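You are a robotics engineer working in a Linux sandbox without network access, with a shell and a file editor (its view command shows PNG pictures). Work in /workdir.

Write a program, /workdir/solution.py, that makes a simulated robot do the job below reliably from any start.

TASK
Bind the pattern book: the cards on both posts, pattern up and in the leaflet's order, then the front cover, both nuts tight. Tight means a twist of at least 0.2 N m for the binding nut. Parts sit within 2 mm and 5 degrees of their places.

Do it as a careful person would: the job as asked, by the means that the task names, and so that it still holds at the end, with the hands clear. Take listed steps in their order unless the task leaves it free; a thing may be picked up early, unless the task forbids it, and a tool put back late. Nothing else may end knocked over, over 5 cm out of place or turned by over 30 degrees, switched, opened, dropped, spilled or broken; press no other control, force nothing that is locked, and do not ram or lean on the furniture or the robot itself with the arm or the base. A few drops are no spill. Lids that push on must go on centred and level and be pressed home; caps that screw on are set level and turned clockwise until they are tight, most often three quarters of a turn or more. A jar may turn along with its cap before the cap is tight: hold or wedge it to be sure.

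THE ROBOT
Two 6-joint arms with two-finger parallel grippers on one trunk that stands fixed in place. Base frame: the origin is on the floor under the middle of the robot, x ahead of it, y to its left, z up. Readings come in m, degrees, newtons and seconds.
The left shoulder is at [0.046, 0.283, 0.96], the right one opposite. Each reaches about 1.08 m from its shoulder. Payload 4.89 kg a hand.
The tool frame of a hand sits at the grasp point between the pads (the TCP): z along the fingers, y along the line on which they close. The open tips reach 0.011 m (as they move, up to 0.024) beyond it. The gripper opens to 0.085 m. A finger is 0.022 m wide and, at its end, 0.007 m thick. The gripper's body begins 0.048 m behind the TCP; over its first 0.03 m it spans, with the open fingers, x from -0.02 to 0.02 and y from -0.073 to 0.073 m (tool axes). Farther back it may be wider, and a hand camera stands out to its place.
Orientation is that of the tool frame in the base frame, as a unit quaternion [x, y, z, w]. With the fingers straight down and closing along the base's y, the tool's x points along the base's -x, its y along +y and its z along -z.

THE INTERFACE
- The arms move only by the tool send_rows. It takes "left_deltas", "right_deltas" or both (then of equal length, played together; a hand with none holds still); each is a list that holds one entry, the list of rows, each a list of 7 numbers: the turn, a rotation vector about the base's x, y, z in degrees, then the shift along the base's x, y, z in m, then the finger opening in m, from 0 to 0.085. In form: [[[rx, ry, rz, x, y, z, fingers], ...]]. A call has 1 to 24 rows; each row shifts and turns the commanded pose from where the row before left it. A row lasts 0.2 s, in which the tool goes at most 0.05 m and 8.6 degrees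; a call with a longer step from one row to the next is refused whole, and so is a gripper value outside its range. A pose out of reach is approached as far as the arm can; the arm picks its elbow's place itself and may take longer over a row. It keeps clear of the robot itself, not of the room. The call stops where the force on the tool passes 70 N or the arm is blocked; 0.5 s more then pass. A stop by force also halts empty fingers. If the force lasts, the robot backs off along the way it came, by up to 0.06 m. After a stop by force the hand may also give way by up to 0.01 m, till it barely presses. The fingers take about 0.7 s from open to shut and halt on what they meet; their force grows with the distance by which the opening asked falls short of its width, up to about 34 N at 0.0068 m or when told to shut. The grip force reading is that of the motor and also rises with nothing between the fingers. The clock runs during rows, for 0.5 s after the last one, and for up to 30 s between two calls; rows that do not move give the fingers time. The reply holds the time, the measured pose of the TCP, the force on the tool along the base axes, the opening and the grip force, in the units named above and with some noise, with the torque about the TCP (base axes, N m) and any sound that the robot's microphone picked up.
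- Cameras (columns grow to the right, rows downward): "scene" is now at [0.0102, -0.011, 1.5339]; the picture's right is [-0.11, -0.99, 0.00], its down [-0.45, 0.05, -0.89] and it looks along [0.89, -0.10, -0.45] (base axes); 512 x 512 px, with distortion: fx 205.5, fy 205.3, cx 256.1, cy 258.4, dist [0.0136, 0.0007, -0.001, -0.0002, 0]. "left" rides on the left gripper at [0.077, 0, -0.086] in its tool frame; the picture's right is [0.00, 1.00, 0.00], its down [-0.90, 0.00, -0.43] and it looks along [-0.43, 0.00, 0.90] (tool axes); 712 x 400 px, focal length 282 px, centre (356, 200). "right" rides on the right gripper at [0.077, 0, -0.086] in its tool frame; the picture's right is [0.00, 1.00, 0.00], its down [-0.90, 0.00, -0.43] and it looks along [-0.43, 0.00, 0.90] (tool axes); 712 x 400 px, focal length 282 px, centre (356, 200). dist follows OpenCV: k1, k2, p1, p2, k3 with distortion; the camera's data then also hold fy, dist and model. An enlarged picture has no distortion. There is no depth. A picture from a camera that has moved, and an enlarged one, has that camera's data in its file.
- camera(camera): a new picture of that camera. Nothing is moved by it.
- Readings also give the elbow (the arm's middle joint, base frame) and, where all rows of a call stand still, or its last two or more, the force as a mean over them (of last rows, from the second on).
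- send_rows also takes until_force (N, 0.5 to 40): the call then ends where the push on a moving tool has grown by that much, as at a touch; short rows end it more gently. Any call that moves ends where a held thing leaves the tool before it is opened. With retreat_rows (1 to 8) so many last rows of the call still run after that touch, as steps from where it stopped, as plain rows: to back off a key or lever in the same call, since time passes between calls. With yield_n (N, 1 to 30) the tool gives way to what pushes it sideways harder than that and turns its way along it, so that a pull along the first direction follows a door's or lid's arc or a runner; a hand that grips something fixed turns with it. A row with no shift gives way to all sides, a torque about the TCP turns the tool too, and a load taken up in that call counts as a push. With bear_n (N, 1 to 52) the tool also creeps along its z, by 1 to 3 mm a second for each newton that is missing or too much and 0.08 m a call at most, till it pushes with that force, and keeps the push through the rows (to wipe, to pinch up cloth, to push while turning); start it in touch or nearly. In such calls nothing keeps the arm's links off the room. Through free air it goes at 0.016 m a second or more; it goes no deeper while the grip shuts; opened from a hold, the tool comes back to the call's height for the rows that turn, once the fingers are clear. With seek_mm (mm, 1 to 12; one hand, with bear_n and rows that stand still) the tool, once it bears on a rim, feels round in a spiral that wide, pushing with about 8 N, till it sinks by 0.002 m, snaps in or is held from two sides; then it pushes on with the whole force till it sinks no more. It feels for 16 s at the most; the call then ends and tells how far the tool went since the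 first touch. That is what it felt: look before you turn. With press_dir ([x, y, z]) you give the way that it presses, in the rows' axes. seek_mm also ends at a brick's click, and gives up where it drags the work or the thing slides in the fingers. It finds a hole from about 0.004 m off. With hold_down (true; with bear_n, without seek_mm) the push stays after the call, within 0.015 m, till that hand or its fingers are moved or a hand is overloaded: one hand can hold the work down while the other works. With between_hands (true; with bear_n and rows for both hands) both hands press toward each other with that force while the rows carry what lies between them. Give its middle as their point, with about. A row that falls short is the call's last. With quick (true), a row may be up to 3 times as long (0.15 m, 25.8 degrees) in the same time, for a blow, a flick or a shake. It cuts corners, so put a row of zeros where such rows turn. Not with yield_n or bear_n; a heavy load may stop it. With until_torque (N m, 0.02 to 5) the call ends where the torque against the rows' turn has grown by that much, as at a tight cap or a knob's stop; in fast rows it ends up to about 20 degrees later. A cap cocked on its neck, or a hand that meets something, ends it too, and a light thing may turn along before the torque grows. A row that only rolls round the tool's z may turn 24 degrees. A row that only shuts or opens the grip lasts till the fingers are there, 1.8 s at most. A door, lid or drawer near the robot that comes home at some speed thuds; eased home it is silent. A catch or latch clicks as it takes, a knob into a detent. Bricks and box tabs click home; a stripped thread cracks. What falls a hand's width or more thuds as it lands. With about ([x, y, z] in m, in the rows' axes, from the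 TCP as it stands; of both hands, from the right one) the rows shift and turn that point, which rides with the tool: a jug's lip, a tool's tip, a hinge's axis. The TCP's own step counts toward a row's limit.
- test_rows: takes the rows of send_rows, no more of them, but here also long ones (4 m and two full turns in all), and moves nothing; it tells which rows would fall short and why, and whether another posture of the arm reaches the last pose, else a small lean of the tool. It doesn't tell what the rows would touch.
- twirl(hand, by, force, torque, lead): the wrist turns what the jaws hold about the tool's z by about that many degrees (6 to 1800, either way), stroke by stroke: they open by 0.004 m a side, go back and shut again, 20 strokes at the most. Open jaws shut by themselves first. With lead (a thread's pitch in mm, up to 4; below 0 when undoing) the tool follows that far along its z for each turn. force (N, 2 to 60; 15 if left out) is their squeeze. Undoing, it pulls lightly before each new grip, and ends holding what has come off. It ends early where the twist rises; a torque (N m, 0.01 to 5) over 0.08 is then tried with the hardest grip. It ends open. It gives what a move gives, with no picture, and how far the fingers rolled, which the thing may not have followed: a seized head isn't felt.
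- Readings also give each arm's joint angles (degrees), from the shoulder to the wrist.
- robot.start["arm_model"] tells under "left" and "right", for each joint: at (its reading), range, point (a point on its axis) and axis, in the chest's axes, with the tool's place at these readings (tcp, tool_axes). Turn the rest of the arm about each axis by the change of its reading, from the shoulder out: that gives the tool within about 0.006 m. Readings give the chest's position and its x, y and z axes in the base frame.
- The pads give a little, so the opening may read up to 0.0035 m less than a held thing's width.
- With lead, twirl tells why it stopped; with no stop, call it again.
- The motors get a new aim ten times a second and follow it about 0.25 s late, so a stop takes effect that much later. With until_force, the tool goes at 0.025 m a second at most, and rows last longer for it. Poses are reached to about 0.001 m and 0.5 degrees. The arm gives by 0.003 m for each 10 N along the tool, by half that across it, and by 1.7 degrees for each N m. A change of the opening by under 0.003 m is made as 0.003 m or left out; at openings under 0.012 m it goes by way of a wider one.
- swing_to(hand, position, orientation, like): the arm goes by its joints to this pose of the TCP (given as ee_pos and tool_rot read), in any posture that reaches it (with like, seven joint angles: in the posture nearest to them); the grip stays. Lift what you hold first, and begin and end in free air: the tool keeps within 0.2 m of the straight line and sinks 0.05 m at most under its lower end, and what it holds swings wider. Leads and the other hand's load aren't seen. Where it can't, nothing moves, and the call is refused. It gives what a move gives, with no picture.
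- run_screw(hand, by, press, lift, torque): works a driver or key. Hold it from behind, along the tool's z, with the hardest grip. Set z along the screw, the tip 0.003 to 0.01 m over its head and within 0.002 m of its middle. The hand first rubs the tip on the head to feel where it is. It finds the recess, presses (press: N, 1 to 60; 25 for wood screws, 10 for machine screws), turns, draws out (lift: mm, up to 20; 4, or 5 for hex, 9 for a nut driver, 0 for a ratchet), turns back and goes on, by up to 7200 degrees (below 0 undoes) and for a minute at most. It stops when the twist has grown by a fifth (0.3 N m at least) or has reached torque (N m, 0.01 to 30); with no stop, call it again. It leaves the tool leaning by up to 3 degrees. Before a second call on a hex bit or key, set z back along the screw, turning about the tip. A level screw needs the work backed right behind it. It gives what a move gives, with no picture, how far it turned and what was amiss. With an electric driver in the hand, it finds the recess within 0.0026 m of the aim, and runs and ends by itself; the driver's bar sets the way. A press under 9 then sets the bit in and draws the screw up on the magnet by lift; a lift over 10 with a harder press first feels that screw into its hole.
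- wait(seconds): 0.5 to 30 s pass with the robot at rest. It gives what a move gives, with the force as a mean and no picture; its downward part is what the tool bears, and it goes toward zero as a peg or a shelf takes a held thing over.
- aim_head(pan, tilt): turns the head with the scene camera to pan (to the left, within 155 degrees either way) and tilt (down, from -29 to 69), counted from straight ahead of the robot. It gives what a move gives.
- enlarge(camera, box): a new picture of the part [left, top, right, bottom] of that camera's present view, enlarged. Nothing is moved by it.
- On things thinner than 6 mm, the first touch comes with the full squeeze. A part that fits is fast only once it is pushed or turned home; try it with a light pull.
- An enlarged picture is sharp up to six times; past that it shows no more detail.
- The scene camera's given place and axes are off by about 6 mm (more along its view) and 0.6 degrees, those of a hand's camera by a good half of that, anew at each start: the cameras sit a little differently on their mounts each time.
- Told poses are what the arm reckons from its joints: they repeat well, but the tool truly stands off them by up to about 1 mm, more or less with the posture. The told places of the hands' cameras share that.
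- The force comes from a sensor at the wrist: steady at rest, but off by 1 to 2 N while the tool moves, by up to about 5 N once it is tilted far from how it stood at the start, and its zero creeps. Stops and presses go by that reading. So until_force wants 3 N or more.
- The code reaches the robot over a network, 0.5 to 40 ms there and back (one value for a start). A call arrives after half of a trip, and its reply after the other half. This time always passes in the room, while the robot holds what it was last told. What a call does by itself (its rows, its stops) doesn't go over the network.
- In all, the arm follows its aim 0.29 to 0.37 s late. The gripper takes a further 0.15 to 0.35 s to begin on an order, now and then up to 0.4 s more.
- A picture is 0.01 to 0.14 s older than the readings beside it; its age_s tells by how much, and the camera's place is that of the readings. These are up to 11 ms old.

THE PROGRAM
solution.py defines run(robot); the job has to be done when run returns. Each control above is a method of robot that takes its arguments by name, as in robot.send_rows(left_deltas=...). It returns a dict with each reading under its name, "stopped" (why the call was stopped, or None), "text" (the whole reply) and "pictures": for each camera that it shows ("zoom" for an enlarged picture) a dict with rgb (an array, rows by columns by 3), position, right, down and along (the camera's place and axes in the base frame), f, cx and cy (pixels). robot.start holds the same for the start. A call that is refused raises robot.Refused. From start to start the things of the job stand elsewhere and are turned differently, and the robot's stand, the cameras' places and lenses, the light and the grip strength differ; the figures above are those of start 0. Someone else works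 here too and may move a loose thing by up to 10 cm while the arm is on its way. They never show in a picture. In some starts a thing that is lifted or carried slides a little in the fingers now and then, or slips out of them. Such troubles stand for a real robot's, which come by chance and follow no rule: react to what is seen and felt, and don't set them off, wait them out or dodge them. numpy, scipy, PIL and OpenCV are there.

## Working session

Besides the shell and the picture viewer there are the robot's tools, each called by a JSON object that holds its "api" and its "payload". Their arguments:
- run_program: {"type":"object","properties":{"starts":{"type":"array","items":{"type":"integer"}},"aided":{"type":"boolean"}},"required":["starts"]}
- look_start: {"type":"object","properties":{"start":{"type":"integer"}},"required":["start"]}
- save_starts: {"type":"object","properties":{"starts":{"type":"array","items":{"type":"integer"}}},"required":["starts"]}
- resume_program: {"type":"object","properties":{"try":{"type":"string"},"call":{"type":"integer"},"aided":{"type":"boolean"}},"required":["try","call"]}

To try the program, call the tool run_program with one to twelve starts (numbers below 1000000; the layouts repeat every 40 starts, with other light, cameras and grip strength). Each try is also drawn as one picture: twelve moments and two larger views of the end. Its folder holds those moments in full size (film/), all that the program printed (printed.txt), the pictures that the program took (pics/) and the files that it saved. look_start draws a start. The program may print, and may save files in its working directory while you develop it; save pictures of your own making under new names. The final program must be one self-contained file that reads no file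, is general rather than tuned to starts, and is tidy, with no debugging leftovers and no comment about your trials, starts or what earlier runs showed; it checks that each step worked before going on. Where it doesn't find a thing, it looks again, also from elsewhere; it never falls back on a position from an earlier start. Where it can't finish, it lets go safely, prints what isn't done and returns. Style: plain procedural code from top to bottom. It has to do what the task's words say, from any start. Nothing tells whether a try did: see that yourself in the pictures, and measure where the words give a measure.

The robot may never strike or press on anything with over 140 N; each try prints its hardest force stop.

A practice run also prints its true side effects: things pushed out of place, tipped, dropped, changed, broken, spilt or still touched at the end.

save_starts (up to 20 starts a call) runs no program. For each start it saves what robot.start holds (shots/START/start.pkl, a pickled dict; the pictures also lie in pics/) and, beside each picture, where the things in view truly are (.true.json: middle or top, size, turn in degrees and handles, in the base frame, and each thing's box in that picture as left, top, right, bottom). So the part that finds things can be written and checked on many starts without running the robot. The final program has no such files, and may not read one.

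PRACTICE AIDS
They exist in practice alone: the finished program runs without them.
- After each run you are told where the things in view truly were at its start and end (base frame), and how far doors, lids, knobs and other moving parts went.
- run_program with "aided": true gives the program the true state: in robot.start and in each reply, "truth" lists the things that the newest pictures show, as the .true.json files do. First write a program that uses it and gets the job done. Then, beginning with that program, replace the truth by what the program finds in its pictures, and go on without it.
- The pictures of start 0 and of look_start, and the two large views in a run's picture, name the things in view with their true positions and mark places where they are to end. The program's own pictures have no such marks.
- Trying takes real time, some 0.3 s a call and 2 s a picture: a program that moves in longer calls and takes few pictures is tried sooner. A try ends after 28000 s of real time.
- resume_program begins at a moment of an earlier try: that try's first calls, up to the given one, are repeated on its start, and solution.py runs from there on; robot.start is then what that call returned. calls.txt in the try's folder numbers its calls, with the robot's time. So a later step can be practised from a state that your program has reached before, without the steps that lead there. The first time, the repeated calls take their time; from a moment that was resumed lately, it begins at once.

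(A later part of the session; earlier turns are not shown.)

```bash
cd /workdir && cat src/g_job.py
```

```text
# ---------------------------------------------------------------- the cards

def grip_site(card, along, share):
    """The frame in which a card is gripped: so far along it, with a share of its tilt, and as
    low as its lower edge. Also tells how steeply the card lies across that frame."""
    point = card @ make_pose((along, 0, 0))
    level = level_pose(0, yaw_of(card))
    site = make_pose(point[:3, 3], share * turn_between(level, card)) @ level
    slope = abs(site[:3, 2] @ card[:3, 1])
    return site @ make_pose((0, 0, share * CARD_DEPTH / 3 - slope * CARD_WIDTH / 2)), slope


def room_beside_jig(rig, points):
    local = np.abs(carried(np.linalg.inv(rig["book"]), points))[..., :2]
    return (local - [JIG_LENGTH / 2, JIG_WIDTH / 2]).max(axis=-1).min()


def clear_of_posts(rig, tool):
    """Whether the opened fingers, at a pose, stay off the posts."""
    tips = carried(np.linalg.inv(tool) @ rig["book"], HOLES + POST_HEIGHT * UP)
    along, across, _ = np.abs(tips).T
    return not any((along < 0.025) & (across > CARD_WIDTH / 2 - 0.004) & (across < 0.075))


def plan_carry(rig, start, goal):
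    """The hand and the grip, as upright as can be, that take a card to a goal, or None."""
    plans = []
    for hand, heading, lean, along in itertools.product(
            SIDE, (0, 180), range(-10, 26, 5), (0, -0.01, 0.01, -0.02, 0.02)):
        grip = grip_pose(CARD_WIDTH, CARD_DEPTH, heading, lean, along)
        tools = [start @ grip, goal @ grip]
        tools += [raised(tool, clear_height(rig) - lowest_tip(tool, CARD_WIDTH)) for tool in tools]
        margin = min(reach_margin(hand, tool) for tool in tools)
        inward = SIDE[hand] * heading_of(tools[1]) > 0
        if margin > 0.006 and clear_of_posts(rig, tools[0]):
            cost = abs(lean) + 400 * abs(along) + 40 * inward + 20 * (lean < 0) - margin
            plans.append((cost, hand, grip))
    return min(plans, key=lambda plan: plan[0])[1:] if plans else None


def lies_plainly(rig, card):
    """Whether a card lies level and beside the book, not on it."""
    return tilt_of(card) < 6 and room_beside_jig(rig, card[:3, 3]) > 0.03


def leans_steeply(card):
    """Whether a card stands on a long edge, too steeply to be gripped by its edges."""
    return abs(card[2, 1]) > np.sin(np.radians(30))


def plan_route(rig, card, seat, misses):
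    """Hand, grip, grip site and goal of a card's next move.

    The goal is its seat, or free rails if it has to change hands or lies awkwardly; after
    each miss such a card is gripped in another way, first at the end away from the book."""
    plain = lies_plainly(rig, card) and misses < 2
    along, share = (0, 0) if plain else OTHER_GRIPS[max(0, misses - 1) % len(OTHER_GRIPS)]
    along *= 1 if (card - seat)[:3, 3] @ card[:3, 0] > 0 else -1
    for goal in ([seat] if plain else []) + rig["free rails"]:
        plan = plan_carry(rig, grip_site(card, along, share)[0], grip_site(goal, along, 0)[0])
        if plan and (goal is seat or not plain or plan_carry(rig, goal, seat)):
            return *plan, (along, share), goal
    raise Unfinished("the card lies out of reach")


def take_card(rig, name, grip, way):
    """Looks at a card from close by and picks it up; tells whether the plan still suited it."""
    expected, face = rig["cards"][name], rig["faces"][name]
    aim_at(rig, expected[:3, 3], levelled(expected) @ grip, 0.18)
    view = look(rig)
    card = fit_known_card(view, face, expected, (0.002, 0.002, 0.0015), (2, 2, 1))
    if card is None:
        card = find_known_card(view, face, np.array([*expected[:2, 3], rig["height"]]))
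    if card is None:
        search_card(rig, name, expected[:3, 3])
        return False
    note("TRUE", name, card, "height", round(rig["height"], 4))
    remember_cards(rig, view, {name: card})
    if abs(card[2, 3] - rig["height"]) < 0.003 and tilt_of(card) < 4:
        card = level_pose([*card[:2, 3], rig["height"]], yaw_of(card))
    site, slope = grip_site(card, *way)
    if (lies_plainly(rig, card) != lies_plainly(rig, expected)
            or not clear_of_posts(rig, site @ grip)
            or reach_margin(rig["hand"], raised(site @ grip, 0.04)) < 0.002):
        return False
    width = CARD_WIDTH * np.sqrt(1 - slope ** 2) + CARD_THICKNESS * slope
    pick_up(rig, site @ grip, CARD_OPENING, width, CARD_DEPTH + slope * CARD_WIDTH)
    return True


def upright_over(rig, place, held, planned):
    """The tool's pose that brings a held thing to a place, as level as the reach allows."""
    slip = turn_between(held, planned) * [1, 1, 0]
    for share in np.linspace(0, 1, 5):
        tool = place @ make_pose(0, share * slip) @ held
        if reach_margin(rig["hand"], tool) > 0.003:
            break
    return tool


def bring_beside_posts(rig, seat, grip):
    """Carries the held card to the book in front of the posts, so that it can't fall onto them."""
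    along, across, _ = (np.linalg.inv(seat) @ tool_of(rig) @ np.linalg.inv(grip))[:3, 3]
    for place in (along, 0) if across > -BESIDE_POSTS else (0,):
        tool = seat @ make_pose((place, -BESIDE_POSTS, 0)) @ grip
        move(rig, raised(tool, clear_height(rig) - lowest_tip(tool, CARD_WIDTH)))


def thread_card(rig, seat, thickness, grip):
    """Brings the held card over the posts, lines its holes up with them and lowers it."""
    tips = rig["book"][2, 3] + POST_HEIGHT
    bring_beside_posts(rig, seat, grip)
    for nudge in NUDGES:
        check_hold(rig)
        guess = tool_of(rig) @ np.linalg.inv(grip)
        view = look(rig, space_round(guess, 0.075, 0.035))
        card = fit_card(view, guess, (0.002, 0.0007, 0.003), (2, 3, 1))
        if card is None:
            card = fit_card(view, guess, (0.006, 0.001, 0.006), (5, 8, 2))
        if card is None:
            raise Unfinished("the card doesn't show in the fingers")
        held = np.linalg.inv(card) @ tool_of(rig)
        note("TRUE held", card, "slid", ((held - grip)[:3, 3] * 1000).round(1), turn_between(held, grip).round(1))
        over = raised(seat @ make_pose(nudge), tips + thickness + 0.004 - seat[2, 3])
        tool = upright_over(rig, over, held, grip)
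        card = tool @ np.linalg.inv(held)
        tool = raised(tool, card[2, 3] - carried(card, HOLES)[:, 2].min())
        move(rig, raised(tool, max(0, (tool_of(rig) - tool)[2, 3])))
        move(rig, tool, pace=0.01)
        settle(rig, tool)
        check_hold(rig)
        note("TRUE aligned", seat)
        lowest = min(lowest_tip(tool_of(rig), CARD_WIDTH),
                     carried(tool_of(rig) @ np.linalg.inv(held), HOLES)[:, 2].min() - thickness)
        start = tool_of(rig)
        touched = lower(rig, lowest - (seat[2, 3] - thickness + 0.002), 6)
        note("lowered", touched, round((start - tool_of(rig))[2, 3], 4), sensed(rig, "wrist_force"))
        if not touched or (start - tool_of(rig))[2, 3] > 0.009:
            release(rig)
            return
        rise(rig, clear_height(rig))
    raise Unfinished("the card doesn't go onto the posts")


def card_on_posts(rig, view, name, seat):
    """The card's pose if it lies on the stack or hangs above it on the posts, or None."""
    hinge = make_pose(HOLES.mean(axis=0))
    for lift in np.arange(0, rig["book"][2, 3] + POST_HEIGHT - seat[2, 3], 0.006):
        sag = min(18, np.degrees(lift / (HOLES[0, 1] + CARD_WIDTH / 2)))
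        guess = seat @ hinge @ make_pose(lift * UP, (sag, 0, 0)) @ np.linalg.inv(hinge)
        card = fit_known_card(view, rig["faces"][name], guess, (0.001, 0.001, 0.003),
                              (2 + sag / 4, 2, 1))
        if card is not None and np.linalg.norm(carried(np.linalg.inv(seat) @ card, HOLES)[:, :2]
                                               - HOLES[:, :2], axis=1).max() < 0.005:
            return card
    return None


def press_home(rig, seat, grip):
    """Pushes a card that hangs on the posts down, with shut fingers between its holes."""
    tool = seat @ grip
    tool = shifted(tool, carried(seat, HOLES.mean(axis=0)) - carried(tool, (0, 0, tip_reach(0))))
    move(rig, raised(tool, clear_height(rig) - lowest_tip(tool, 0)), 0)
    lower(rig, clear_height(rig) - seat[2, 3] + 0.001, 5)
    rise(rig, clear_height(rig))


def ease_down(rig, name):
    """Slides a steeply leaning card a little down its slope, with shut fingers at its upper edge."""
    card = rig["cards"][name]
    down = -np.sign(card[2, 1]) * card[:3, 1]
    plan = plan_carry(rig, shifted(card, SLIDE * down), card)
    if plan is None:
        raise Unfinished("the card's upper edge is out of reach")
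    use_hand(rig, plan[0])
    tool = card @ plan[1] @ make_pose((0, 0, tip_reach(CARD_WIDTH) - tip_reach(0)))
    at_edge = shifted(tool, -(CARD_WIDTH / 2 + FINGER_THICKNESS) * down)
    behind = shifted(at_edge, -0.006 * down)
    move(rig, raised(behind, 0.01 + clear_height(rig) - lowest_tip(behind, 0)), 0)
    if not lower(rig, (tool_of(rig) - behind)[2, 3], 3):
        path = path_between(behind, shifted(at_edge, SLIDE * down), 0.002)
        stopped = send(rig, rows_along(path, 0), until_force=3)
        note("eased", stopped, sensed(rig, "wrist_force"))
    rise(rig, clear_height(rig))
    search_card(rig, name, card[:3, 3])


def bind_card(rig, name, stack):
    """Puts a card on the stack, named from the back cover up, and sees that it lies on it."""
    thickness, level = thickness_of(name), (len(stack) - 1) * CARD_THICKNESS
    if name not in rig["cards"]:
        search_card(rig, name, rig["book"][:3, 3])
    rig["free rails"].insert(0, levelled(rig["cards"][name]))
    brought, searched, misses, presses = False, False, 0, 0
    for _ in range(24):
        try:
            if leans_steeply(rig["cards"][name]) and misses < 4:
                misses += 1
                ease_down(rig, name)
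                continue
            seat = raised(rig["book"], level + thickness)
            hand, grip, way, goal = plan_route(rig, rig["cards"][name], seat, misses)
            note("plan", name, hand, "seat" if goal is seat else "rails", way, grip[:3, 3].round(3), round(180 - tilt_of(grip)))
            use_hand(rig, hand)
            if goal is not seat:
                if take_card(rig, name, grip, way):
                    lay_down(rig, grip_site(goal, way[0], 0)[0] @ grip)
                    rig["cards"][name], misses = goal, 0
                continue
            view = look_at_book(rig, seat @ grip)
            card = card_on_posts(rig, view, name, seat) if brought else None
            note("on posts", card is not None and ((card - seat)[:3, 3] * 1000).round(1), card is not None and round(tilt_of(card)))
            if card is not None and distance(card, seat) < 0.004 and tilt_of(card) < 4:
                del rig["cards"][name]
                return
            if card is not None and presses < 3:
                press_home(rig, seat, grip)
                presses += 1
            elif not (locate_book(rig, view, level) or searched):
                search_card(rig, name, seat[:3, 3])
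                if lies_plainly(rig, rig["cards"][name]):
                    search_book(rig, stack[-1], level)
                    searched = True
            elif take_card(rig, name, grip, way):
                brought, searched, misses, presses = True, False, 0, 0
                thread_card(rig, raised(rig["book"], level + thickness), thickness, grip)
        except Unfinished as mishap:
            print(f"{name}: {mishap}")
            misses += 1
            let_go(rig)
    raise Unfinished(f"the {name} doesn't get onto the posts")


# ---------------------------------------------------------------- the nuts

def nut_grip(heading, lean):
    return grip_pose(NUT_WIDTH, NUT_DEPTH, heading, lean)


def loose_nut_height(rig):
    return rig["height"] - CARD_THICKNESS - RAIL_HEIGHT + NUT_HEIGHT


def plan_strokes(seat):
    """Hand, lean, middle heading and half stroke that turn a nut in the fewest strokes."""
    plans = []
    for hand, lean, half in itertools.product(SIDE, range(0, 26, 5), range(40, 97, 8)):
        outward = seat[:3, 3] - shoulder_of(hand)
        heading = np.degrees(np.arctan2(outward[1], outward[0]))
        tools = [raised(seat, 0.006) @ nut_grip(heading + turn, lean) for turn in (-half, 0, half)]
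        tools.append(raised(seat, 0.025) @ nut_grip(heading, lean))
        margin = min(reach_margin(hand, tool) for tool in tools)
        if margin > 0.005:
            plans.append((4 * lean - half - margin, hand, lean, heading, half))
    if not plans:
        raise Unfinished("a post is out of reach")
    return min(plans)[1:]


def search_nuts(rig, near):
    """The loose nuts in the first picture that shows any, on the board or on the book."""
    book = rig["book"]
    for view, spot in views_around(rig, near):
        for foot in rig["bound posts"]:
            hide_box(view, book @ make_pose(foot), (-0.014, 0.014), (-0.014, 0.014),
                     (STACK_HEIGHT, POST_HEIGHT))
        on_book = find_nuts(view, book[:3, 3] + (STACK_HEIGHT + NUT_HEIGHT) * UP, 0.09)
        nuts = [nut for nut in on_book if room_beside_jig(rig, nut[:3, 3]) < -0.01]
        hide_box(view, book, (-CARD_LENGTH / 2, CARD_LENGTH / 2), (-CARD_WIDTH / 2, CARD_WIDTH / 2),
                 (0, STACK_HEIGHT))
        nuts = find_nuts(view, np.array([*spot[:2], loose_nut_height(rig)]), 0.2) or nuts
        if nuts:
            return sorted(nuts, key=lambda nut: np.linalg.norm(nut[:3, 3] - near))
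    raise Unfinished("no loose nut is found")


def room_for_fingers(rig, tool, others):
    """How far the opened fingers stay from the jig and from other nuts."""
    corners = space_round(tool, 0.013, NUT_OPENING / 2 + 0.01)
    apart = [np.linalg.norm((corners - other[:3, 3])[:, :2], axis=1).min() for other in others]
    return min(room_beside_jig(rig, corners), min(apart, default=1) - 0.018)


def take_nut(rig, near, heading, lean):
    """Picks up a loose nut, with the fingers turned to where there is room for them."""
    hand = rig["hand"]
    nut, *others = search_nuts(rig, near)
    use_hand(rig, hand)
    grips = [nut_grip(heading + turn, lean) for turn in sorted(range(-90, 91, 15), key=abs)]
    grips = [grip for grip in grips if reach_margin(hand, raised(nut @ grip, 0.06)) > 0.004]
    if not grips:
        raise Unfinished("the nut lies out of reach")
    grip = max(grips, key=lambda grip: min(0.005, room_for_fingers(rig, nut @ grip, others)))
    aim_at(rig, nut[:3, 3], nut @ grip, 0.15)
    nut = fit_nut(look(rig, space_round(nut, 0.025, 0.025)), nut, (0.002, 0.002, 0.003))
    if nut is None:
        raise Unfinished("the nut isn't where it was seen")
    note("TRUE", "binding", nut)
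    if abs(nut[2, 3] - loose_nut_height(rig)) < 0.003:
        nut[2, 3] = loose_nut_height(rig)
    pick_up(rig, nut @ grip, NUT_OPENING, NUT_WIDTH, NUT_DEPTH)


def start_nut(rig, seat, heading, lean, half):
    """Sets the held nut on its post and gives it its first turn."""
    grip = nut_grip(heading, lean)
    tips = rig["book"][2, 3] + POST_HEIGHT
    over = raised(seat, tips + NUT_HEIGHT + 0.003 - seat[2, 3])
    move(rig, raised(over @ grip, 0.007))
    for nudge in NUDGES:
        check_hold(rig)
        guess = tool_of(rig) @ np.linalg.inv(grip)
        view = look(rig, space_round(guess, 0.02, 0.02, -NUT_HEIGHT))
        askew = level_pose(0, heading)
        nut = fit_nut(view, guess @ askew, (0.0015, 0.0005, 0.002), (0.5, 3, 0))
        if nut is None:
            raise Unfinished("the nut doesn't show in the fingers")
        held = askew @ np.linalg.inv(nut) @ tool_of(rig)
        note("TRUE held", nut, "slid", ((held - grip)[:3, 3] * 1000).round(1), turn_between(held, grip).round(1))
        tool = upright_over(rig, shifted(over, rig["book"][:3, :3] @ nudge), held, grip)
        move(rig, tool, pace=0.005)
        settle(rig, tool)
        note("TRUE aligned", seat)
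        if not lower(rig, 0.017, 3, pace=0.001):
            raise Unfinished("the post isn't felt under the nut")
        nut = tool_of(rig) @ np.linalg.inv(held)
        note("lowered", round(over[2, 3] - nut[2, 3], 4), sensed(rig, "wrist_force"))
        if over[2, 3] - nut[2, 3] > 0.008:
            turns = [nut @ level_pose(0, -turn) @ held for turn in np.arange(0, half + 1, 8)]
            send(rig, rows_along(turns, rig["gap"]), until_torque=0.15)
            release(rig)
            return
        rise(rig, clear_height(rig))
    raise Unfinished("the nut doesn't go onto its post")


def turning_rows(nut, heading, lean, by, step, gap):
    """Rows that turn a gripped nut clockwise, bearing on it and following its thread."""
    path = [raised(nut, -PITCH * turn / 360 - AIM_DOWN * (turn > 0))
            @ nut_grip(heading - turn, lean) for turn in np.arange(0, by + 1, step)]
    return rows_along(path, gap)


def round_nut(rig, nut, heading, lean):
    """Opens, and takes the fingers round the nut to a heading."""
    set_gap(rig, NUT_OPENING)
    start = heading_of(tool_of(rig))
    turns = np.linspace(start, heading, 2 + int(abs(heading - start) / 20))
    path = [tool_of(rig)] + [nut @ nut_grip(turn, lean) for turn in turns[1:]]
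    if send(rig, rows_along(path, NUT_OPENING) + [still_row(NUT_OPENING)], quick=True):
        raise Unfinished("the fingers were stopped on their way round the nut")
    settle(rig, path[-1])


def centre_on_nut(rig, nut, heading, lean, half):
    """Brings the open fingers round a nut on its post, and returns its exact pose.

    It is seen from both ends of a stroke: the camera's own error turns along, and drops out."""
    tool = raised(nut @ nut_grip(heading, lean), 0.02)
    move(rig, tool, NUT_OPENING)
    settle(rig, tool, 0.0008)
    if lower(rig, 0.02, 4):
        raise Unfinished("the fingers don't get round the nut")
    sightings = []
    for turn in (-half, half):
        round_nut(rig, nut, heading + turn, lean)
        seen = fit_nut(look(rig, space_round(nut, 0.02, 0.02)), nut, (0.002, 0.002, 0))
        if seen is None:
            raise Unfinished("the nut doesn't show between the fingers")
        sightings.append(complex(*seen[:2, 3]))
    axis, _ = np.linalg.solve(np.c_[[1, 1], np.exp(1j * np.radians([-half, half]))], sightings)
    note("centred", np.round((axis - complex(*nut[:2, 3])) * 1000, 1))
    return make_pose((axis.real, axis.imag, nut[2, 3]))


def run_down(rig, nut, seat, heading, lean, half):
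    """Turns a nut stroke by stroke till it meets the cover, and returns its pose there."""
    for _ in range(int(10 * 360 / (2 * half))):
        round_nut(rig, nut, heading + half, lean)
        set_gap(rig, NUT_WIDTH - SQUEEZE)
        check_hold(rig)
        stopped = send(rig, turning_rows(nut, heading + half, lean, 2 * half, 8, rig["gap"]),
                       until_torque=0.12)
        turned = heading + half - heading_of(tool_of(rig))
        nut = raised(nut, max(-PITCH * turned / 360, (seat - nut)[2, 3]))
        note("stroke", stopped, round(turned), round(nut[2, 3], 4), sensed(rig, "finger_gap"), sensed(rig, "wrist_force"), sensed(rig, "moment"))
        if stopped and (nut - seat)[2, 3] < 0.0025:
            return nut
    raise Unfinished("the nut doesn't come down on the cover")


def tighten(rig, nut, heading, lean):
    """Twists a seated nut on in small steps with the hardest grip, reading the twist at rest.

    A weak grip gets its greatest twist only where the pads lie flat on the knurl."""
    twists = [0, 0]
    for _ in range(3):
        round_nut(rig, nut, heading + 36, lean)
        zero = sensed(rig, "moment")[2]
        send(rig, [still_row(0)] * 3)
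        check_hold(rig)
        for row in turning_rows(nut, heading + 36, lean, 72, 2.5, 0):
            send(rig, [row])
            twists = sorted(twists + [sensed(rig, "moment")[2] - zero])
            note("   tw", round(sensed(rig, "moment")[2] - zero, 2), sensed(rig, "wrist_force"), round(lowest_tip(tool_of(rig), sensed(rig, "finger_gap")), 4))
            if twists[-2] > FULL_TWIST or twists[-1] > 1.5 * FULL_TWIST:
                break
        note("tight", np.round(twists[-4:], 2), len(twists) - 2, sensed(rig, "grip_force"), sensed(rig, "wrist_force"))
        if twists[-2] > LEAST_TWIST or twists[-1] > FULL_TWIST:
            set_gap(rig, NUT_OPENING)
            rise(rig, clear_height(rig))
            return
    raise Unfinished("the nut doesn't get tight")


def bind_nut(rig, foot):
    """Screws a nut onto the post with this foot, and sees that it sits on the cover."""
    tight = False
    for _ in range(9):
        try:
            seat = make_pose(carried(rig["book"], foot) + (STACK_HEIGHT + NUT_HEIGHT) * UP)
            hand, lean, heading, half = plan_strokes(seat)
            note("plan nut", hand, lean, round(heading), half)
            use_hand(rig, hand)
            view = look_at_book(rig, seat @ nut_grip(heading, lean))
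            close = look(rig, space_round(seat, 0.022, 0.022, 0.008))
            nut = fit_nut(close, raised(seat, 0.003), (0.0012, 0.0012, 0.003))
            if nut is None:
                locate_book(rig, view, STACK_HEIGHT)
                seat = make_pose(carried(rig["book"], foot) + (STACK_HEIGHT + NUT_HEIGHT) * UP)
                take_nut(rig, seat[:3, 3] - [0.1, 0, 0], heading, lean)
                start_nut(rig, seat, heading, lean, half)
                continue
            note("TRUE", "binding", nut, "over seat", ((nut - seat)[:3, 3] * 1000).round(1))
            if tight and (nut - seat)[2, 3] < 0.0025:
                rig["bound posts"].append(foot)
                return
            nut = centre_on_nut(rig, nut, heading, lean, half)
            nut = shifted(nut, rig["book"][:3, :3] @ -np.sign(foot) * AIM_INWARD)
            nut = run_down(rig, nut, seat, heading, lean, half)
            tighten(rig, nut, heading, lean)
            tight = True
        except Unfinished as mishap:
            print(f"nut: {mishap}")
            let_go(rig)
    raise Unfinished("a nut doesn't get tight on its post")


# ---------------------------------------------------------------- the job

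def run(robot):
    rig = {"robot": robot, "reading": robot.start, "hand": "left", "gap": WIDE_OPEN, "taken": None,
           "height": 0, "mounts": {}, "cards": {}, "faces": {}, "free rails": [],
           "bound posts": []}
    to_do = [*CARDS, COVER, "first nut", "second nut"]
    try:
        use_hand(rig, "right")
        park(rig)
        order = look_at_bench(rig)
        for hand in SIDE:
            use_hand(rig, hand)
            survey(rig)
        search_book(rig, BACK, 0)
        for name in 2 * (order + [COVER]):
            if name not in rig["cards"]:
                search_card(rig, name, rig["book"][:3, 3])
        for count, name in enumerate(order + [COVER]):
            bind_card(rig, name, [BACK] + order[:count])
            to_do.remove(name)
        for foot in HOLES:
            bind_nut(rig, foot)
            to_do.pop(0)
    except (Unfinished, robot.Refused) as mishap:
        print(f"Giving up: {mishap}. Not done: {', '.join(to_do)}.")
        let_go(rig)
    try:
        park(rig)
    except Unfinished as mishap:
        print(mishap)
    if not to_do:
        print("The book is bound: " + ", ".join(order) + ", front cover, both nuts tight.")
```

```bash
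cd /workdir && cat src/a_head.py src/e_move.py src/f_look.py
```

```text
"""Binds the pattern book: the cards in the leaflet's order, the front cover, two tight nuts.

Lengths are in m and angles in degrees. A pose is a 4 x 4 matrix in the base frame.
A card's frame lies in the middle of its top face, x along it and y toward its holes.
A nut's frame lies in the middle of its top face.
"""
import itertools

import cv2
import numpy as np
from scipy.optimize import least_squares, linear_sum_assignment
from scipy.spatial.transform import Rotation

# The parts of the kit.
CARD_LENGTH, CARD_WIDTH = 0.130, 0.056
CARD_THICKNESS, COVER_THICKNESS = 0.003, 0.004
HOLES = np.array([[-0.042, 0.016, 0.0], [0.042, 0.016, 0.0]])
HOLE_RADIUS = 0.0035
POST_HEIGHT, POST_RADIUS = 0.040, 0.00275
POST_TIP_HEIGHT, POST_TIP_RADIUS = 0.003, 0.00125
BOARD_LENGTH, BOARD_WIDTH, RAIL_HEIGHT = 0.82, 0.30, 0.008
NUT_WIDTH, NUT_HEIGHT, KNURL_HEIGHT = 0.0255, 0.015, 0.010
NUT_FACE_RADIUS, BORE_RADIUS, PITCH = 0.012, 0.0033, 0.001
JIG_LENGTH, JIG_WIDTH = 0.155, 0.080
CARDS = ["black", "red", "orange", "yellow", "green", "blue", "purple"]
COVER, BACK = "front cover", "back cover"

# Hue, saturation and value of each thing in a light that gives the board its plain colour.
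BOARD_RGB = np.array([0.8, 0.65, 0.48])
COLOURS = {"black": (0, 0.03, 0.3), "red": (0, 0.68, 0.85), "orange": (25, 0.76, 1.0),
           "yellow": (50, 0.7, 1.0), "green": (117, 0.45, 0.6), "blue": (220, 0.62, 0.72),
           "purple": (275, 0.58, 0.69), COVER: (12, 0.37, 0.45), "board": (32, 0.4, 0.8)}
STACK_HEIGHT = len(CARDS) * CARD_THICKNESS + COVER_THICKNESS

# The robot and its grips. A held thing is squeezed by asking for less than its width.
WIDE_OPEN, CARD_OPENING, NUT_OPENING = 0.085, 0.066, 0.038
FINGER_WIDTH, FINGER_THICKNESS = 0.022, 0.007
SQUEEZE, CARD_DEPTH, NUT_DEPTH = 0.004, 0.009, 0.011
BESIDE_POSTS, SLIDE = 0.018, 0.012
FULL_TWIST, LEAST_TWIST = 0.30, 0.23
# A nut is turned with the hand aimed a little below it and toward the book's middle:
# pushed the other way, the light book would tip out of its jig.
AIM_DOWN, AIM_INWARD = 0.002, 0.0011
OTHER_GRIPS = [(along, share) for share in (1, 0, 0.5) for along in (0.035, 0, -0.035)]
NUDGES = np.array([[0, 0, 0], [0, 1, 0], [0, -1, 0], [1, 0, 0], [-1, 0, 0]]) * 0.0018
SIDE = {"left": 1, "right": -1}
UP = np.array([0.0, 0.0, 1.0])


class Unfinished(Exception):
    """A step of the job can't be done."""


# ---------------------------------------------------------------- poses

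def make_pose(position=(0, 0, 0), turn=(0, 0, 0)):
    pose = np.eye(4)
    pose[:3, :3] = Rotation.from_rotvec(turn, degrees=True).as_matrix()
    pose[:3, 3] = position
    return pose


def level_pose(position, yaw):
    return make_pose(position, (0, 0, yaw))


def shifted(pose, shift):
    return make_pose(shift) @ pose


def raised(pose, height):
    return shifted(pose, height * UP)


def levelled(pose):
    return level_pose(pose[:3, 3], yaw_of(pose))


def carried(pose, points):
    return np.asarray(points) @ pose[:3, :3].T + pose[:3, 3]


def yaw_of(pose):
    return np.degrees(np.arctan2(pose[1, 0], pose[0, 0]))


def tilt_of(pose):
    return np.degrees(np.arccos(np.clip(pose[2, 2], -1, 1)))


def turn_between(start, end):
    return Rotation.from_matrix(end[:3, :3] @ start[:3, :3].T).as_rotvec(degrees=True)


def distance(a, b):
    return np.linalg.norm(a[:3, 3] - b[:3, 3])


def thickness_of(name):
    return COVER_THICKNESS if name == COVER else CARD_THICKNESS


def tip_reach(gap):
    """How far the finger tips stand out beyond the TCP; they swing on an arc."""
    return np.sqrt(0.0572 ** 2 - (gap / 2 - 0.006) ** 2) - 0.0329




# ---------------------------------------------------------------- moving the arms
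# The rig is a dict of all that is known: the robot, its last reading, the things' poses.

def tool_pose(position, heading, lean=0, roll=0):
    """Fingers down; at heading 0 the camera faces ahead. A lean brings the wrist its way."""
    return level_pose(position, heading) @ np.diag([-1, 1, -1, 1]) @ make_pose(0, (roll, -lean, 0))


def heading_of(tool):
    return np.degrees(np.arctan2(-tool[0, 1], tool[1, 1]))


def grip_pose(gap, depth, heading, lean, along=0):
    """The tool in a thing's frame, when the finger tips' lowest corner is so deep in it."""
    tips = (along, 0, FINGER_WIDTH / 2 * np.sin(np.radians(abs(lean))) - depth)
    return tool_pose(tips, heading, lean) @ make_pose((0, 0, -tip_reach(gap)))


def lowest_tip(tool, gap):
    corners = itertools.product((-FINGER_WIDTH / 2, FINGER_WIDTH / 2), (-gap / 2, gap / 2),
                                [tip_reach(gap)])
    return carried(tool, list(corners))[:, 2].min()


def shoulder_of(hand):
    return np.array([0.06, 0.42 * SIDE[hand], 0.96])


def reach_margin(hand, tool):
    """How much farther the arm could stretch at a pose; below 0 it doesn't get there."""
    wrist = tool[:3, 3] - 0.242 * tool[:3, 2] - shoulder_of(hand)
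    swing = np.arctan2(wrist[1], wrist[0]) + SIDE[hand] * np.arcsin(0.134 / np.hypot(*wrist[:2]))
    if not abs(heading_of(tool) - np.degrees(swing)) < 165:
        return -1
    ahead = np.array([np.cos(swing), np.sin(swing), 0])
    link = np.cross(tool[:3, 2], np.cross(UP, ahead))
    joint = wrist - 0.1 * link * np.sign(link @ ahead) / np.linalg.norm(link)
    return 0.817 - np.hypot(joint @ ahead, joint[2])


def tool_of(rig):
    hand, reading = rig["hand"], rig["reading"]
    turn = Rotation.from_quat(reading[hand + "_tool_rot"]).as_rotvec(degrees=True)
    return make_pose(reading[hand + "_ee_pos"], turn)


def sensed(rig, what):
    return rig["reading"][f"{rig['hand']}_{what}"]


def rows_along(poses, gap):
    return [[*turn_between(a, b), *(b - a)[:3, 3], gap] for a, b in zip(poses, poses[1:])]


def still_row(gap):
    return [0, 0, 0, 0, 0, 0, gap]


def send(rig, rows, **options):
    """Plays rows on the working hand; tells whether they were stopped."""
    for first in range(0, len(rows), 24):
        part = np.array(rows[first:first + 24], float).tolist()
        rig["gap"] = part[-1][6]
        try:
            rig["reading"] = rig["robot"].send_rows(**{rig["hand"] + "_deltas": [part]}, **options)
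        except rig["robot"].Refused as refusal:
            raise Unfinished(f"a move was refused: {refusal}") from refusal
        if rig["reading"]["stopped"]:
            return True
    return False


def path_between(start, end, pace):
    """Poses along a straight line; the heading never goes round behind, where the wrist ends."""
    headings = heading_of(start), heading_of(end)
    leans = [level_pose(0, -heading) @ pose for heading, pose in zip(headings, (start, end))]
    lean = turn_between(*leans)
    turn = abs(headings[1] - headings[0]) + np.linalg.norm(lean)
    path = []
    for share in np.linspace(0, 1, 2 + int(max(distance(start, end) / pace, turn / 8))):
        pose = level_pose(0, np.interp(share, (0, 1), headings)) @ make_pose(0, share * lean)
        pose = pose @ leans[0]
        pose[:3, 3] = (1 - share) * start[:3, 3] + share * end[:3, 3]
        path.append(pose)
    return path


def move(rig, goal, gap=None, pace=0.045):
    gap = rig["gap"] if gap is None else gap
    rows = rows_along(path_between(tool_of(rig), goal, pace), gap)
    if send(rig, rows + [still_row(gap)]):
        raise Unfinished(f"the {rig['hand']} arm was stopped: {rig['reading']['stopped']}")


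def settle(rig, goal, within=0.0005):
    """Takes out what is left of the way to a pose."""
    for _ in range(4):
        miss = (goal - tool_of(rig))[:3, 3]
        if np.abs(miss * [1, 1, 0.5]).max() < within:
            return
        move(rig, shifted(tool_of(rig), 0.6 * miss))
    if distance(goal, tool_of(rig)) > 0.002:
        raise Unfinished(f"the {rig['hand']} arm doesn't get to its place")


def lower(rig, depth, force, pace=0.003):
    """Goes straight down; tells whether a touch ended it."""
    count = 1 + int(abs(depth) / pace)
    return send(rig, [[0, 0, 0, 0, 0, -depth / count, rig["gap"]]] * count, until_force=force)


def rise(rig, height):
    """Goes straight up till the finger tips are at a height."""
    way = height - lowest_tip(tool_of(rig), sensed(rig, "finger_gap"))
    if way > 0.001:
        move(rig, raised(tool_of(rig), way), pace=0.02)


def set_gap(rig, gap):
    send(rig, [still_row(gap)])


def park(rig):
    move(rig, tool_pose((0.5, 0.45 * SIDE[rig["hand"]], 1.0), 0), WIDE_OPEN)


def use_hand(rig, hand):
    if hand != rig["hand"]:
        park(rig)
        rig["hand"], rig["gap"] = hand, WIDE_OPEN


def clear_height(rig):
    """Above the posts, with room for a thing that hangs low in the fingers."""
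    return rig["height"] + POST_HEIGHT + 0.012


def holds(rig):
    return sensed(rig, "finger_gap") > rig["gap"] + 0.0015


def pick_up(rig, tool, opening, width, height):
    """Takes a thing so wide and high above the finger tips, and lifts it clear of the posts."""
    above = raised(tool, height + 0.011)
    move(rig, raised(above, max(0, clear_height(rig) - lowest_tip(above, opening))), opening)
    move(rig, above, pace=0.02)
    settle(rig, above, 0.0008)
    if lower(rig, (tool_of(rig) - tool)[2, 3], 4):
        tool = raised(tool_of(rig), tip_reach(width) - tip_reach(opening) + 0.0005)
        move(rig, tool)
        settle(rig, tool)
    set_gap(rig, width - SQUEEZE)
    rig["taken"] = tool_of(rig)
    note("gripped", sensed(rig, "finger_gap"), sensed(rig, "grip_force"), sensed(rig, "wrist_force"))
    if not -0.002 < sensed(rig, "finger_gap") - width < 0.002 + height / 10:
        rig["taken"] = None
        raise Unfinished("the fingers didn't close on the thing")
    rise(rig, clear_height(rig))


def check_hold(rig):
    if not holds(rig):
        raise Unfinished("the thing slipped out of the fingers")


def release(rig):
    """Opens no wider than the fingers came down, and rises."""
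    rig["taken"] = None
    set_gap(rig, min(gap for gap in (NUT_OPENING, CARD_OPENING, WIDE_OPEN) if gap >= rig["gap"]))
    rise(rig, clear_height(rig))


def lay_down(rig, tool):
    """Puts the held thing down where the tool has about this pose, feeling for the support."""
    rise(rig, clear_height(rig))
    move(rig, raised(tool, clear_height(rig) - lowest_tip(tool, rig["gap"])))
    move(rig, raised(tool, 0.025), pace=0.02)
    lower(rig, 0.028, 3, pace=0.002)
    release(rig)


def let_go(rig):
    """After a mishap: lays back what is held, and takes the hand clear."""
    for _ in range(3):
        try:
            if rig["taken"] is not None and holds(rig):
                tool, rig["taken"] = rig["taken"], None
                lay_down(rig, tool)
            else:
                release(rig)
            return
        except Unfinished as mishap:
            print(mishap)


# ---------------------------------------------------------------- looking

def camera_on_tool(rig):
    """The working hand's camera as the robot tells it: its view, and its pose on the tool."""
    view = make_view(rig["robot"].start["pictures"][rig["hand"]])
    return view, np.linalg.inv(tool_of({**rig, "reading": rig["robot"].start})) @ view["told"]


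def look(rig, points=None):
    """A picture by the working hand's camera, enlarged round some points if they are given."""
    hand, tool, mount = rig["hand"], tool_of(rig), rig["mounts"].get(rig["hand"])
    if points is None:
        view = make_view(rig["robot"].camera(camera=hand)["pictures"][hand])
    else:
        whole, camera = camera_on_tool(rig)
        pixels = project({**whole, "pose": tool @ camera @ mount}, points)
        size = np.array(whole["rgb"].shape[1::-1])
        half = size / 2 * np.clip((np.ptp(pixels, axis=0) / size).max(), 0.25, 1)
        middle = np.clip((pixels.min(axis=0) + pixels.max(axis=0)) / 2, half, size - half)
        box = np.round(np.r_[middle - half, middle + half]).astype(int).tolist()
        view = make_view(rig["robot"].enlarge(camera=hand, box=box)["pictures"]["zoom"])
    if mount is not None:
        view["pose"] = view["told"] @ mount
    hide_gripper(view, tool, sensed(rig, "finger_gap"), 0.005 if mount is None else 0.001)
    return view


def space_round(pose, half_x, half_y, height=0):
    return carried(pose, list(itertools.product((-half_x, half_x), (-half_y, half_y), (0, height))))


def aim_at(rig, spot, tool, span):
    """Brings the camera within a span of a spot, with the tool turned as given."""
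    camera = camera_on_tool(rig)[1][:3, 3]
    tool = shifted(tool, spot - carried(tool, camera + span * np.array([-0.26, 0, 0.966])))
    tool = raised(tool, max(0, clear_height(rig) + 0.01 - lowest_tip(tool, WIDE_OPEN)))
    for _ in range(60):
        if reach_margin(rig["hand"], tool) < 0.008:
            tool = shifted(tool, 0.006 * (shoulder_of(rig["hand"]) - tool[:3, 3]) * [1, 1, 0])
    move(rig, tool, WIDE_OPEN)


def views_around(rig, near):
    """Pictures from above, each with its spot: first near a place, then of the whole bench."""
    places = list(itertools.product((0, -0.27, 0.27), (-0.04, 0.08, -0.16, -0.28), [0]))
    spots = sorted(carried(rig["board"], places), key=lambda spot: np.linalg.norm(spot - near))
    for spot, turn in [(near, 0), (near, 90)] + [(spot, t) for t in (0, 90) for spot in spots]:
        spot = np.array([*spot[:2], rig["height"]])
        if SIDE[rig["hand"]] * spot[1] < -0.1:
            use_hand(rig, "left" if spot[1] > 0 else "right")
        aim_at(rig, spot, tool_pose(0, -SIDE[rig["hand"]] * turn), 0.27)
        yield look(rig), spot


def look_at_bench(rig):
    """Finds the kit's board with the head's camera, and reads the leaflet."""
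    robot, board, order = rig["robot"], None, None
    lens = robot.start["pictures"]["scene"]
    for pan, width in ((0, 0.85), (0, 0.6), (15, 0.7), (-15, 0.7), (35, 0.85), (-35, 0.85)):
        robot.aim_head(pan=pan, tilt=40)
        half = width * lens["f"]
        box = [lens["cx"] - half, lens["cy"] - half, lens["cx"] + half, lens["cy"] + half]
        view = make_view(robot.enlarge(camera="scene", box=box)["pictures"]["zoom"])
        board = find_board(view) if board is None else board
        order = order or read_leaflet(view)
        if order and board is not None:
            rig["board"], rig["height"] = board, board[2, 3] + RAIL_HEIGHT + CARD_THICKNESS
            return order
    raise Unfinished("the leaflet can't be read" if order is None else "the kit isn't found")


def remember_cards(rig, view, cards):
    """Keeps poses, and the faces of level cards; another card at the same place is forgotten."""
    for name, card in cards.items():
        rig["cards"] = {other: pose for other, pose in rig["cards"].items()
                        if distance(pose, card) > 0.01}
        rig["cards"][name] = card
        if name not in rig["faces"] or tilt_of(card) < 3:
            rig["faces"][name] = face_of(view, card)


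def survey(rig):
    """Looks at the working hand's half of the kit from five sides: for its camera's true
    seat, the height of the cards and their places."""
    side = SIDE[rig["hand"]]
    sights = [(0.22, 90, 25, 0, 0.24), (0.20, 0, 15, 0, 0.20), (0.12, 0, 0, 25, 0.22),
              (0.27, 0, 0, 0, 0.28), (0.17, -90, 0, 0, 0.17)]
    views = []
    for farther in (0.01, 0.04, -0.01):
        for out, turn, lean, roll, span in sights:
            spot = carried(rig["board"], (-side * out, 0, 0))
            spot[2] = rig["height"]
            aim_at(rig, spot, tool_pose(0, -side * turn, lean, side * roll), span + farther)
            views.append(look(rig))
        spot = np.array([*carried(rig["board"], (-side * 0.2, 0, 0))[:2], rig["height"]])
        fit = fit_camera_mount(views, spot)
        if fit is not None:
            rig["mounts"][rig["hand"]], rig["height"] = fit
            note("height", round(fit[1], 4))
            views[-2]["pose"], spot[2] = views[-2]["told"] @ fit[0], fit[1]
            remember_cards(rig, views[-2], find_cards(views[-2], spot, 0.3, CARDS + [COVER]))
            return
    raise Unfinished(f"the {rig['hand']} camera's pictures don't fit together")


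def search_card(rig, name, near):
    for view, spot in views_around(rig, near):
        card = find_known_card(view, rig["faces"][name], spot) if name in rig["cards"] else None
        cards = find_cards(view, spot, 0.25, [name]) if card is None else {name: card}
        if cards:
            remember_cards(rig, view, cards)
            note("TRUE found", cards[name])
            return
    raise Unfinished(f"the {name} isn't found")


def search_book(rig, top, level):
    """Finds the book by its top card, at a level over the back cover, and then by its posts."""
    for view, spot in views_around(rig, rig["board"][:3, 3]):
        for card in find_cards(view, spot + level * UP, 0.15, [top]).values():
            rig["book"] = levelled(card)
            rig["book"][2, 3] = rig["height"] + COVER_THICKNESS - CARD_THICKNESS
            view = look_at_book(rig, tool_pose(0, -SIDE[rig["hand"]] * 90))
            if locate_book(rig, view, level):
                rig["board"][:2, 3] = rig["book"][:2, 3]
                return
    raise Unfinished("the posts aren't found")


def look_at_book(rig, tool):
    aim_at(rig, rig["book"][:3, 3] + 0.02 * UP, tool, 0.17)
    return look(rig, space_round(rig["book"], 0.085, 0.048, POST_HEIGHT))


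def locate_book(rig, view, level):
    """Brings the book's pose up to date; tells whether the posts show where they were."""
    book = fit_book(view, rig["book"], level, HOLES[len(rig["bound posts"]):])
    if book is not None:
        rig["book"] = book
    return book is not None
```

```bash
cd /workdir && ls runs/036_start242 && tail -80 runs/036_start242/log.txt | cut -c1-220
```

```text
calls.txt
film
film.png
log.txt
pics
printed.txt
solution.py
 221  394.6    card [0.8143 0.0712 0.7594] -77.2 2.2 0.31 0.54 @fit_card/fit_known_card/find_known_card/take_card/bind_card
 221  394.6 like False @fit_known_card/find_known_card/take_card/bind_card/run
 223  401.4    card [0.7717 0.0305 0.7604] -90.8 4.0 0.76 0.55 @fit_card/fit_known_card/find_known_card/search_card/take_card
 223  401.4    card [0.7708 0.0304 0.7609] -91.0 0.4 0.73 0.54 @fit_card/fit_known_card/find_known_card/search_card/take_card
 223  401.4 like 0.63 @fit_known_card/find_known_card/search_card/take_card/bind_card
 223  401.4    card [ 0.8201 -0.0257  0.7655] 105.7 0.8 0.41 0.27 @fit_card/fit_known_card/find_known_card/search_card/take_card
 223  401.4    card [ 0.824  -0.0237  0.7639] 105.4 0.2 0.34 0.23 @fit_card/fit_known_card/find_known_card/search_card/take_card
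 223  401.4 like False @fit_known_card/find_known_card/search_card/take_card/bind_card
 223  401.4    card [ 0.7797 -0.0236  0.7567] 99.0 1.5 0.43 0.11 @fit_card/fit_known_card/find_known_card/search_card/take_card
 223  401.4    card [ 0.7789 -0.0231  0.7633] 105.1 0.2 0.3 0.1 @fit_card/fit_known_card/find_known_card/search_card/take_card
 223  401.4 like False @fit_known_card/find_known_card/search_card/take_card/bind_card
 223  401.4 match 60 14 5 @poses_by_marks/find_known_card/search_card/take_card/bind_card
 223  401.4    card [0.7747 0.0299 0.7606] -88.6 15.3 0.9 0.86 @fit_card/fit_known_card/find_known_card/search_card/take_card
 223  401.4    card [0.7714 0.0297 0.762 ] -89.8 6.6 0.77 0.53 @fit_card/fit_known_card/find_known_card/search_card/take_card
 223  401.4 like 0.81 @fit_known_card/find_known_card/search_card/take_card/bind_card
 223  401.4 TRUE found black  err [ 0.7 -0.1  0.1] yaw 0.4 tilt 15.3/10 @search_card/take_card/bind_card/run/run
 223  401.4 plan black right rails (0.035, 0.5) [0.    0.    0.011] 0 @bind_card/run/run
 225  407.9    card [0.774  0.0296 0.7543] -89.6 23.3 0.88 0.11 @fit_card/fit_known_card/take_card/bind_card/run
 225  407.9    card [0.7754 0.0304 0.7596] -88.9 13.3 0.66 0.93 @fit_card/fit_known_card/take_card/bind_card/run
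 225  407.9 like False @fit_known_card/take_card/bind_card/run/run
 225  407.9    card [0.8252 0.0698 0.7646] -89.9 0.7 0.58 0.26 @fit_card/fit_known_card/find_known_card/take_card/bind_card
 225  407.9    card [0.8209 0.0732 0.7635] -78.8 0.1 0.26 0.45 @fit_card/fit_known_card/find_known_card/take_card/bind_card
 225  407.9 like False @fit_known_card/find_known_card/take_card/bind_card/run
 225  407.9    card [0.8252 0.0148 0.7643] -90.1 0.7 1.0 1.0 @fit_card/fit_known_card/find_known_card/take_card/bind_card
 225  407.9    card [0.8252 0.0149 0.7643] -90.2 0.5 1.0 1.0 @fit_card/fit_known_card/find_known_card/take_card/bind_card
 225  407.9 like 0.09 @fit_known_card/find_known_card/take_card/bind_card/run
 225  407.9    card [ 0.8627 -0.0185  0.7581] 0.1 0.8 0.38 0.11 @fit_card/fit_known_card/find_known_card/take_card/bind_card
 225  407.9    card [ 0.8591 -0.0184  0.7617] 1.3 0.5 0.31 0.25 @fit_card/fit_known_card/find_known_card/take_card/bind_card
 225  407.9 like False @fit_known_card/find_known_card/take_card/bind_card/run
 225  407.9 match 60 12 4 @poses_by_marks/find_known_card/take_card/bind_card/run
 225  407.9    card [0.826  0.0703 0.7593] -90.1 6.5 0.58 0.22 @fit_card/fit_known_card/find_known_card/take_card/bind_card
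 225  407.9    card [0.821  0.0736 0.7628] -78.7 0.4 0.25 0.46 @fit_card/fit_known_card/find_known_card/take_card/bind_card
 225  407.9 like False @fit_known_card/find_known_card/take_card/bind_card/run
 227  414.5    card [0.7714 0.0306 0.7603] -90.9 3.5 0.76 0.52 @fit_card/fit_known_card/find_known_card/search_card/take_card
 227  414.5    card [0.771  0.0306 0.7606] -90.7 0.9 0.76 0.48 @fit_card/fit_known_card/find_known_card/search_card/take_card
 227  414.5 like 0.63 @fit_known_card/find_known_card/search_card/take_card/bind_card
 227  414.5    card [ 0.7793 -0.025   0.7591] 99.0 1.1 0.41 0.04 @fit_card/fit_known_card/find_known_card/search_card/take_card
 227  414.5    card [ 0.7794 -0.0232  0.764 ] 106.0 0.1 0.29 0.13 @fit_card/fit_known_card/find_known_card/search_card/take_card
 227  414.5 like False @fit_known_card/find_known_card/search_card/take_card/bind_card
 227  414.5    card [0.7555 0.2536 0.7637] -156.1 0.8 0.31 0.16 @fit_card/fit_known_card/find_known_card/search_card/take_card
 227  414.5    card [0.7587 0.2548 0.7638] -157.8 0.1 0.29 0.2 @fit_card/fit_known_card/find_known_card/search_card/take_card
 227  414.5 like False @fit_known_card/find_known_card/search_card/take_card/bind_card
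 227  414.5 match 60 14 6 @poses_by_marks/find_known_card/search_card/take_card/bind_card
 227  414.5    card [0.7745 0.0299 0.7608] -88.5 15.8 0.89 0.86 @fit_card/fit_known_card/find_known_card/search_card/take_card
 227  414.5    card [0.7713 0.0296 0.7612] -89.6 5.7 0.77 0.49 @fit_card/fit_known_card/find_known_card/search_card/take_card
 227  414.5 like 0.82 @fit_known_card/find_known_card/search_card/take_card/bind_card
 227  414.5 TRUE found black  err [ 0.5 -0.1  0.3] yaw 0.5 tilt 15.8/10 @search_card/take_card/bind_card/run/run
 227  414.5 plan black right rails (0.035, 0.5) [0.    0.    0.011] 0 @bind_card/run/run
 229  421.0    card [0.7741 0.0294 0.7543] -89.6 23.5 0.88 0.12 @fit_card/fit_known_card/take_card/bind_card/run
 229  421.0    card [0.7756 0.0301 0.7592] -88.9 14.4 0.66 0.92 @fit_card/fit_known_card/take_card/bind_card/run
 229  421.0 like False @fit_known_card/take_card/bind_card/run/run
 229  421.0    card [0.7701 0.03   0.7596] -89.9 5.0 0.66 0.12 @fit_card/fit_known_card/find_known_card/take_card/bind_card
 229  421.0    card [0.7716 0.0292 0.7624] -92.8 0.4 0.52 0.53 @fit_card/fit_known_card/find_known_card/take_card/bind_card
 229  421.0 like False @fit_known_card/find_known_card/take_card/bind_card/run
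 229  421.0    card [0.8625 0.0661 0.7602] 177.8 3.2 0.41 0.15 @fit_card/fit_known_card/find_known_card/take_card/bind_card
 229  421.0    card [0.8604 0.0625 0.7642] 170.7 0.1 0.31 0.11 @fit_card/fit_known_card/find_known_card/take_card/bind_card
 229  421.0 like False @fit_known_card/find_known_card/take_card/bind_card/run
 229  421.0    card [0.77   0.0303 0.7603] 89.9 4.2 0.66 0.12 @fit_card/fit_known_card/find_known_card/take_card/bind_card
 229  421.0    card [0.7696 0.0293 0.7613] 89.6 0.3 0.58 0.2 @fit_card/fit_known_card/find_known_card/take_card/bind_card
 229  421.0 like False @fit_known_card/find_known_card/take_card/bind_card/run
 229  421.0 match 60 11 5 @poses_by_marks/find_known_card/take_card/bind_card/run
 229  421.0    card [0.7711 0.0291 0.7573] -89.6 12.0 0.69 0.16 @fit_card/fit_known_card/find_known_card/take_card/bind_card
 229  421.0    card [0.7713 0.0303 0.7616] -92.7 3.7 0.56 0.5 @fit_card/fit_known_card/find_known_card/take_card/bind_card
 229  421.0 like False @fit_known_card/find_known_card/take_card/bind_card/run
 231  427.9    card [0.7716 0.0307 0.7598] -90.9 3.5 0.79 0.53 @fit_card/fit_known_card/find_known_card/search_card/take_card
 231  427.9    card [0.7706 0.0304 0.7612] -91.3 0.5 0.75 0.55 @fit_card/fit_known_card/find_known_card/search_card/take_card
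 231  427.9 like 0.64 @fit_known_card/find_known_card/search_card/take_card/bind_card
 231  427.9    card [ 0.7796 -0.0236  0.7575] 99.1 1.1 0.42 0.1 @fit_card/fit_known_card/find_known_card/search_card/take_card
 231  427.9    card [ 0.7799 -0.0234  0.7639] 105.8 0.1 0.28 0.08 @fit_card/fit_known_card/find_known_card/search_card/take_card
 231  427.9 like False @fit_known_card/find_known_card/search_card/take_card/bind_card
 231  427.9    card [0.8617 0.0755 0.762 ] -179.3 2.6 0.38 0.18 @fit_card/fit_known_card/find_known_card/search_card/take_card
 231  427.9    card [0.8613 0.0761 0.7624] -178.6 1.7 0.38 0.17 @fit_card/fit_known_card/find_known_card/search_card/take_card
 231  427.9 like False @fit_known_card/find_known_card/search_card/take_card/bind_card
 231  427.9 match 60 13 4 @poses_by_marks/find_known_card/search_card/take_card/bind_card
 231  427.9    card [0.7746 0.0302 0.76  ] -89.2 16.1 0.89 0.66 @fit_card/fit_known_card/find_known_card/search_card/take_card
 231  427.9    card [0.7713 0.03   0.7616] -90.4 5.9 0.79 0.55 @fit_card/fit_known_card/find_known_card/search_card/take_card
 231  427.9 like 0.8 @fit_known_card/find_known_card/search_card/take_card/bind_card
 231  427.9 TRUE found black  err [ 0.6  0.2 -0.5] yaw -0.2 tilt 16.1/10 @search_card/take_card/bind_card/run/run
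 231  427.9 PRINT Giving up: the black doesn't get onto the posts. Not done: black, red, orange, yellow, green, blue, purple, front cover, first nut, second nut. @print/run/run
 233  436.2 PRINT time 436.2 @print/run
```

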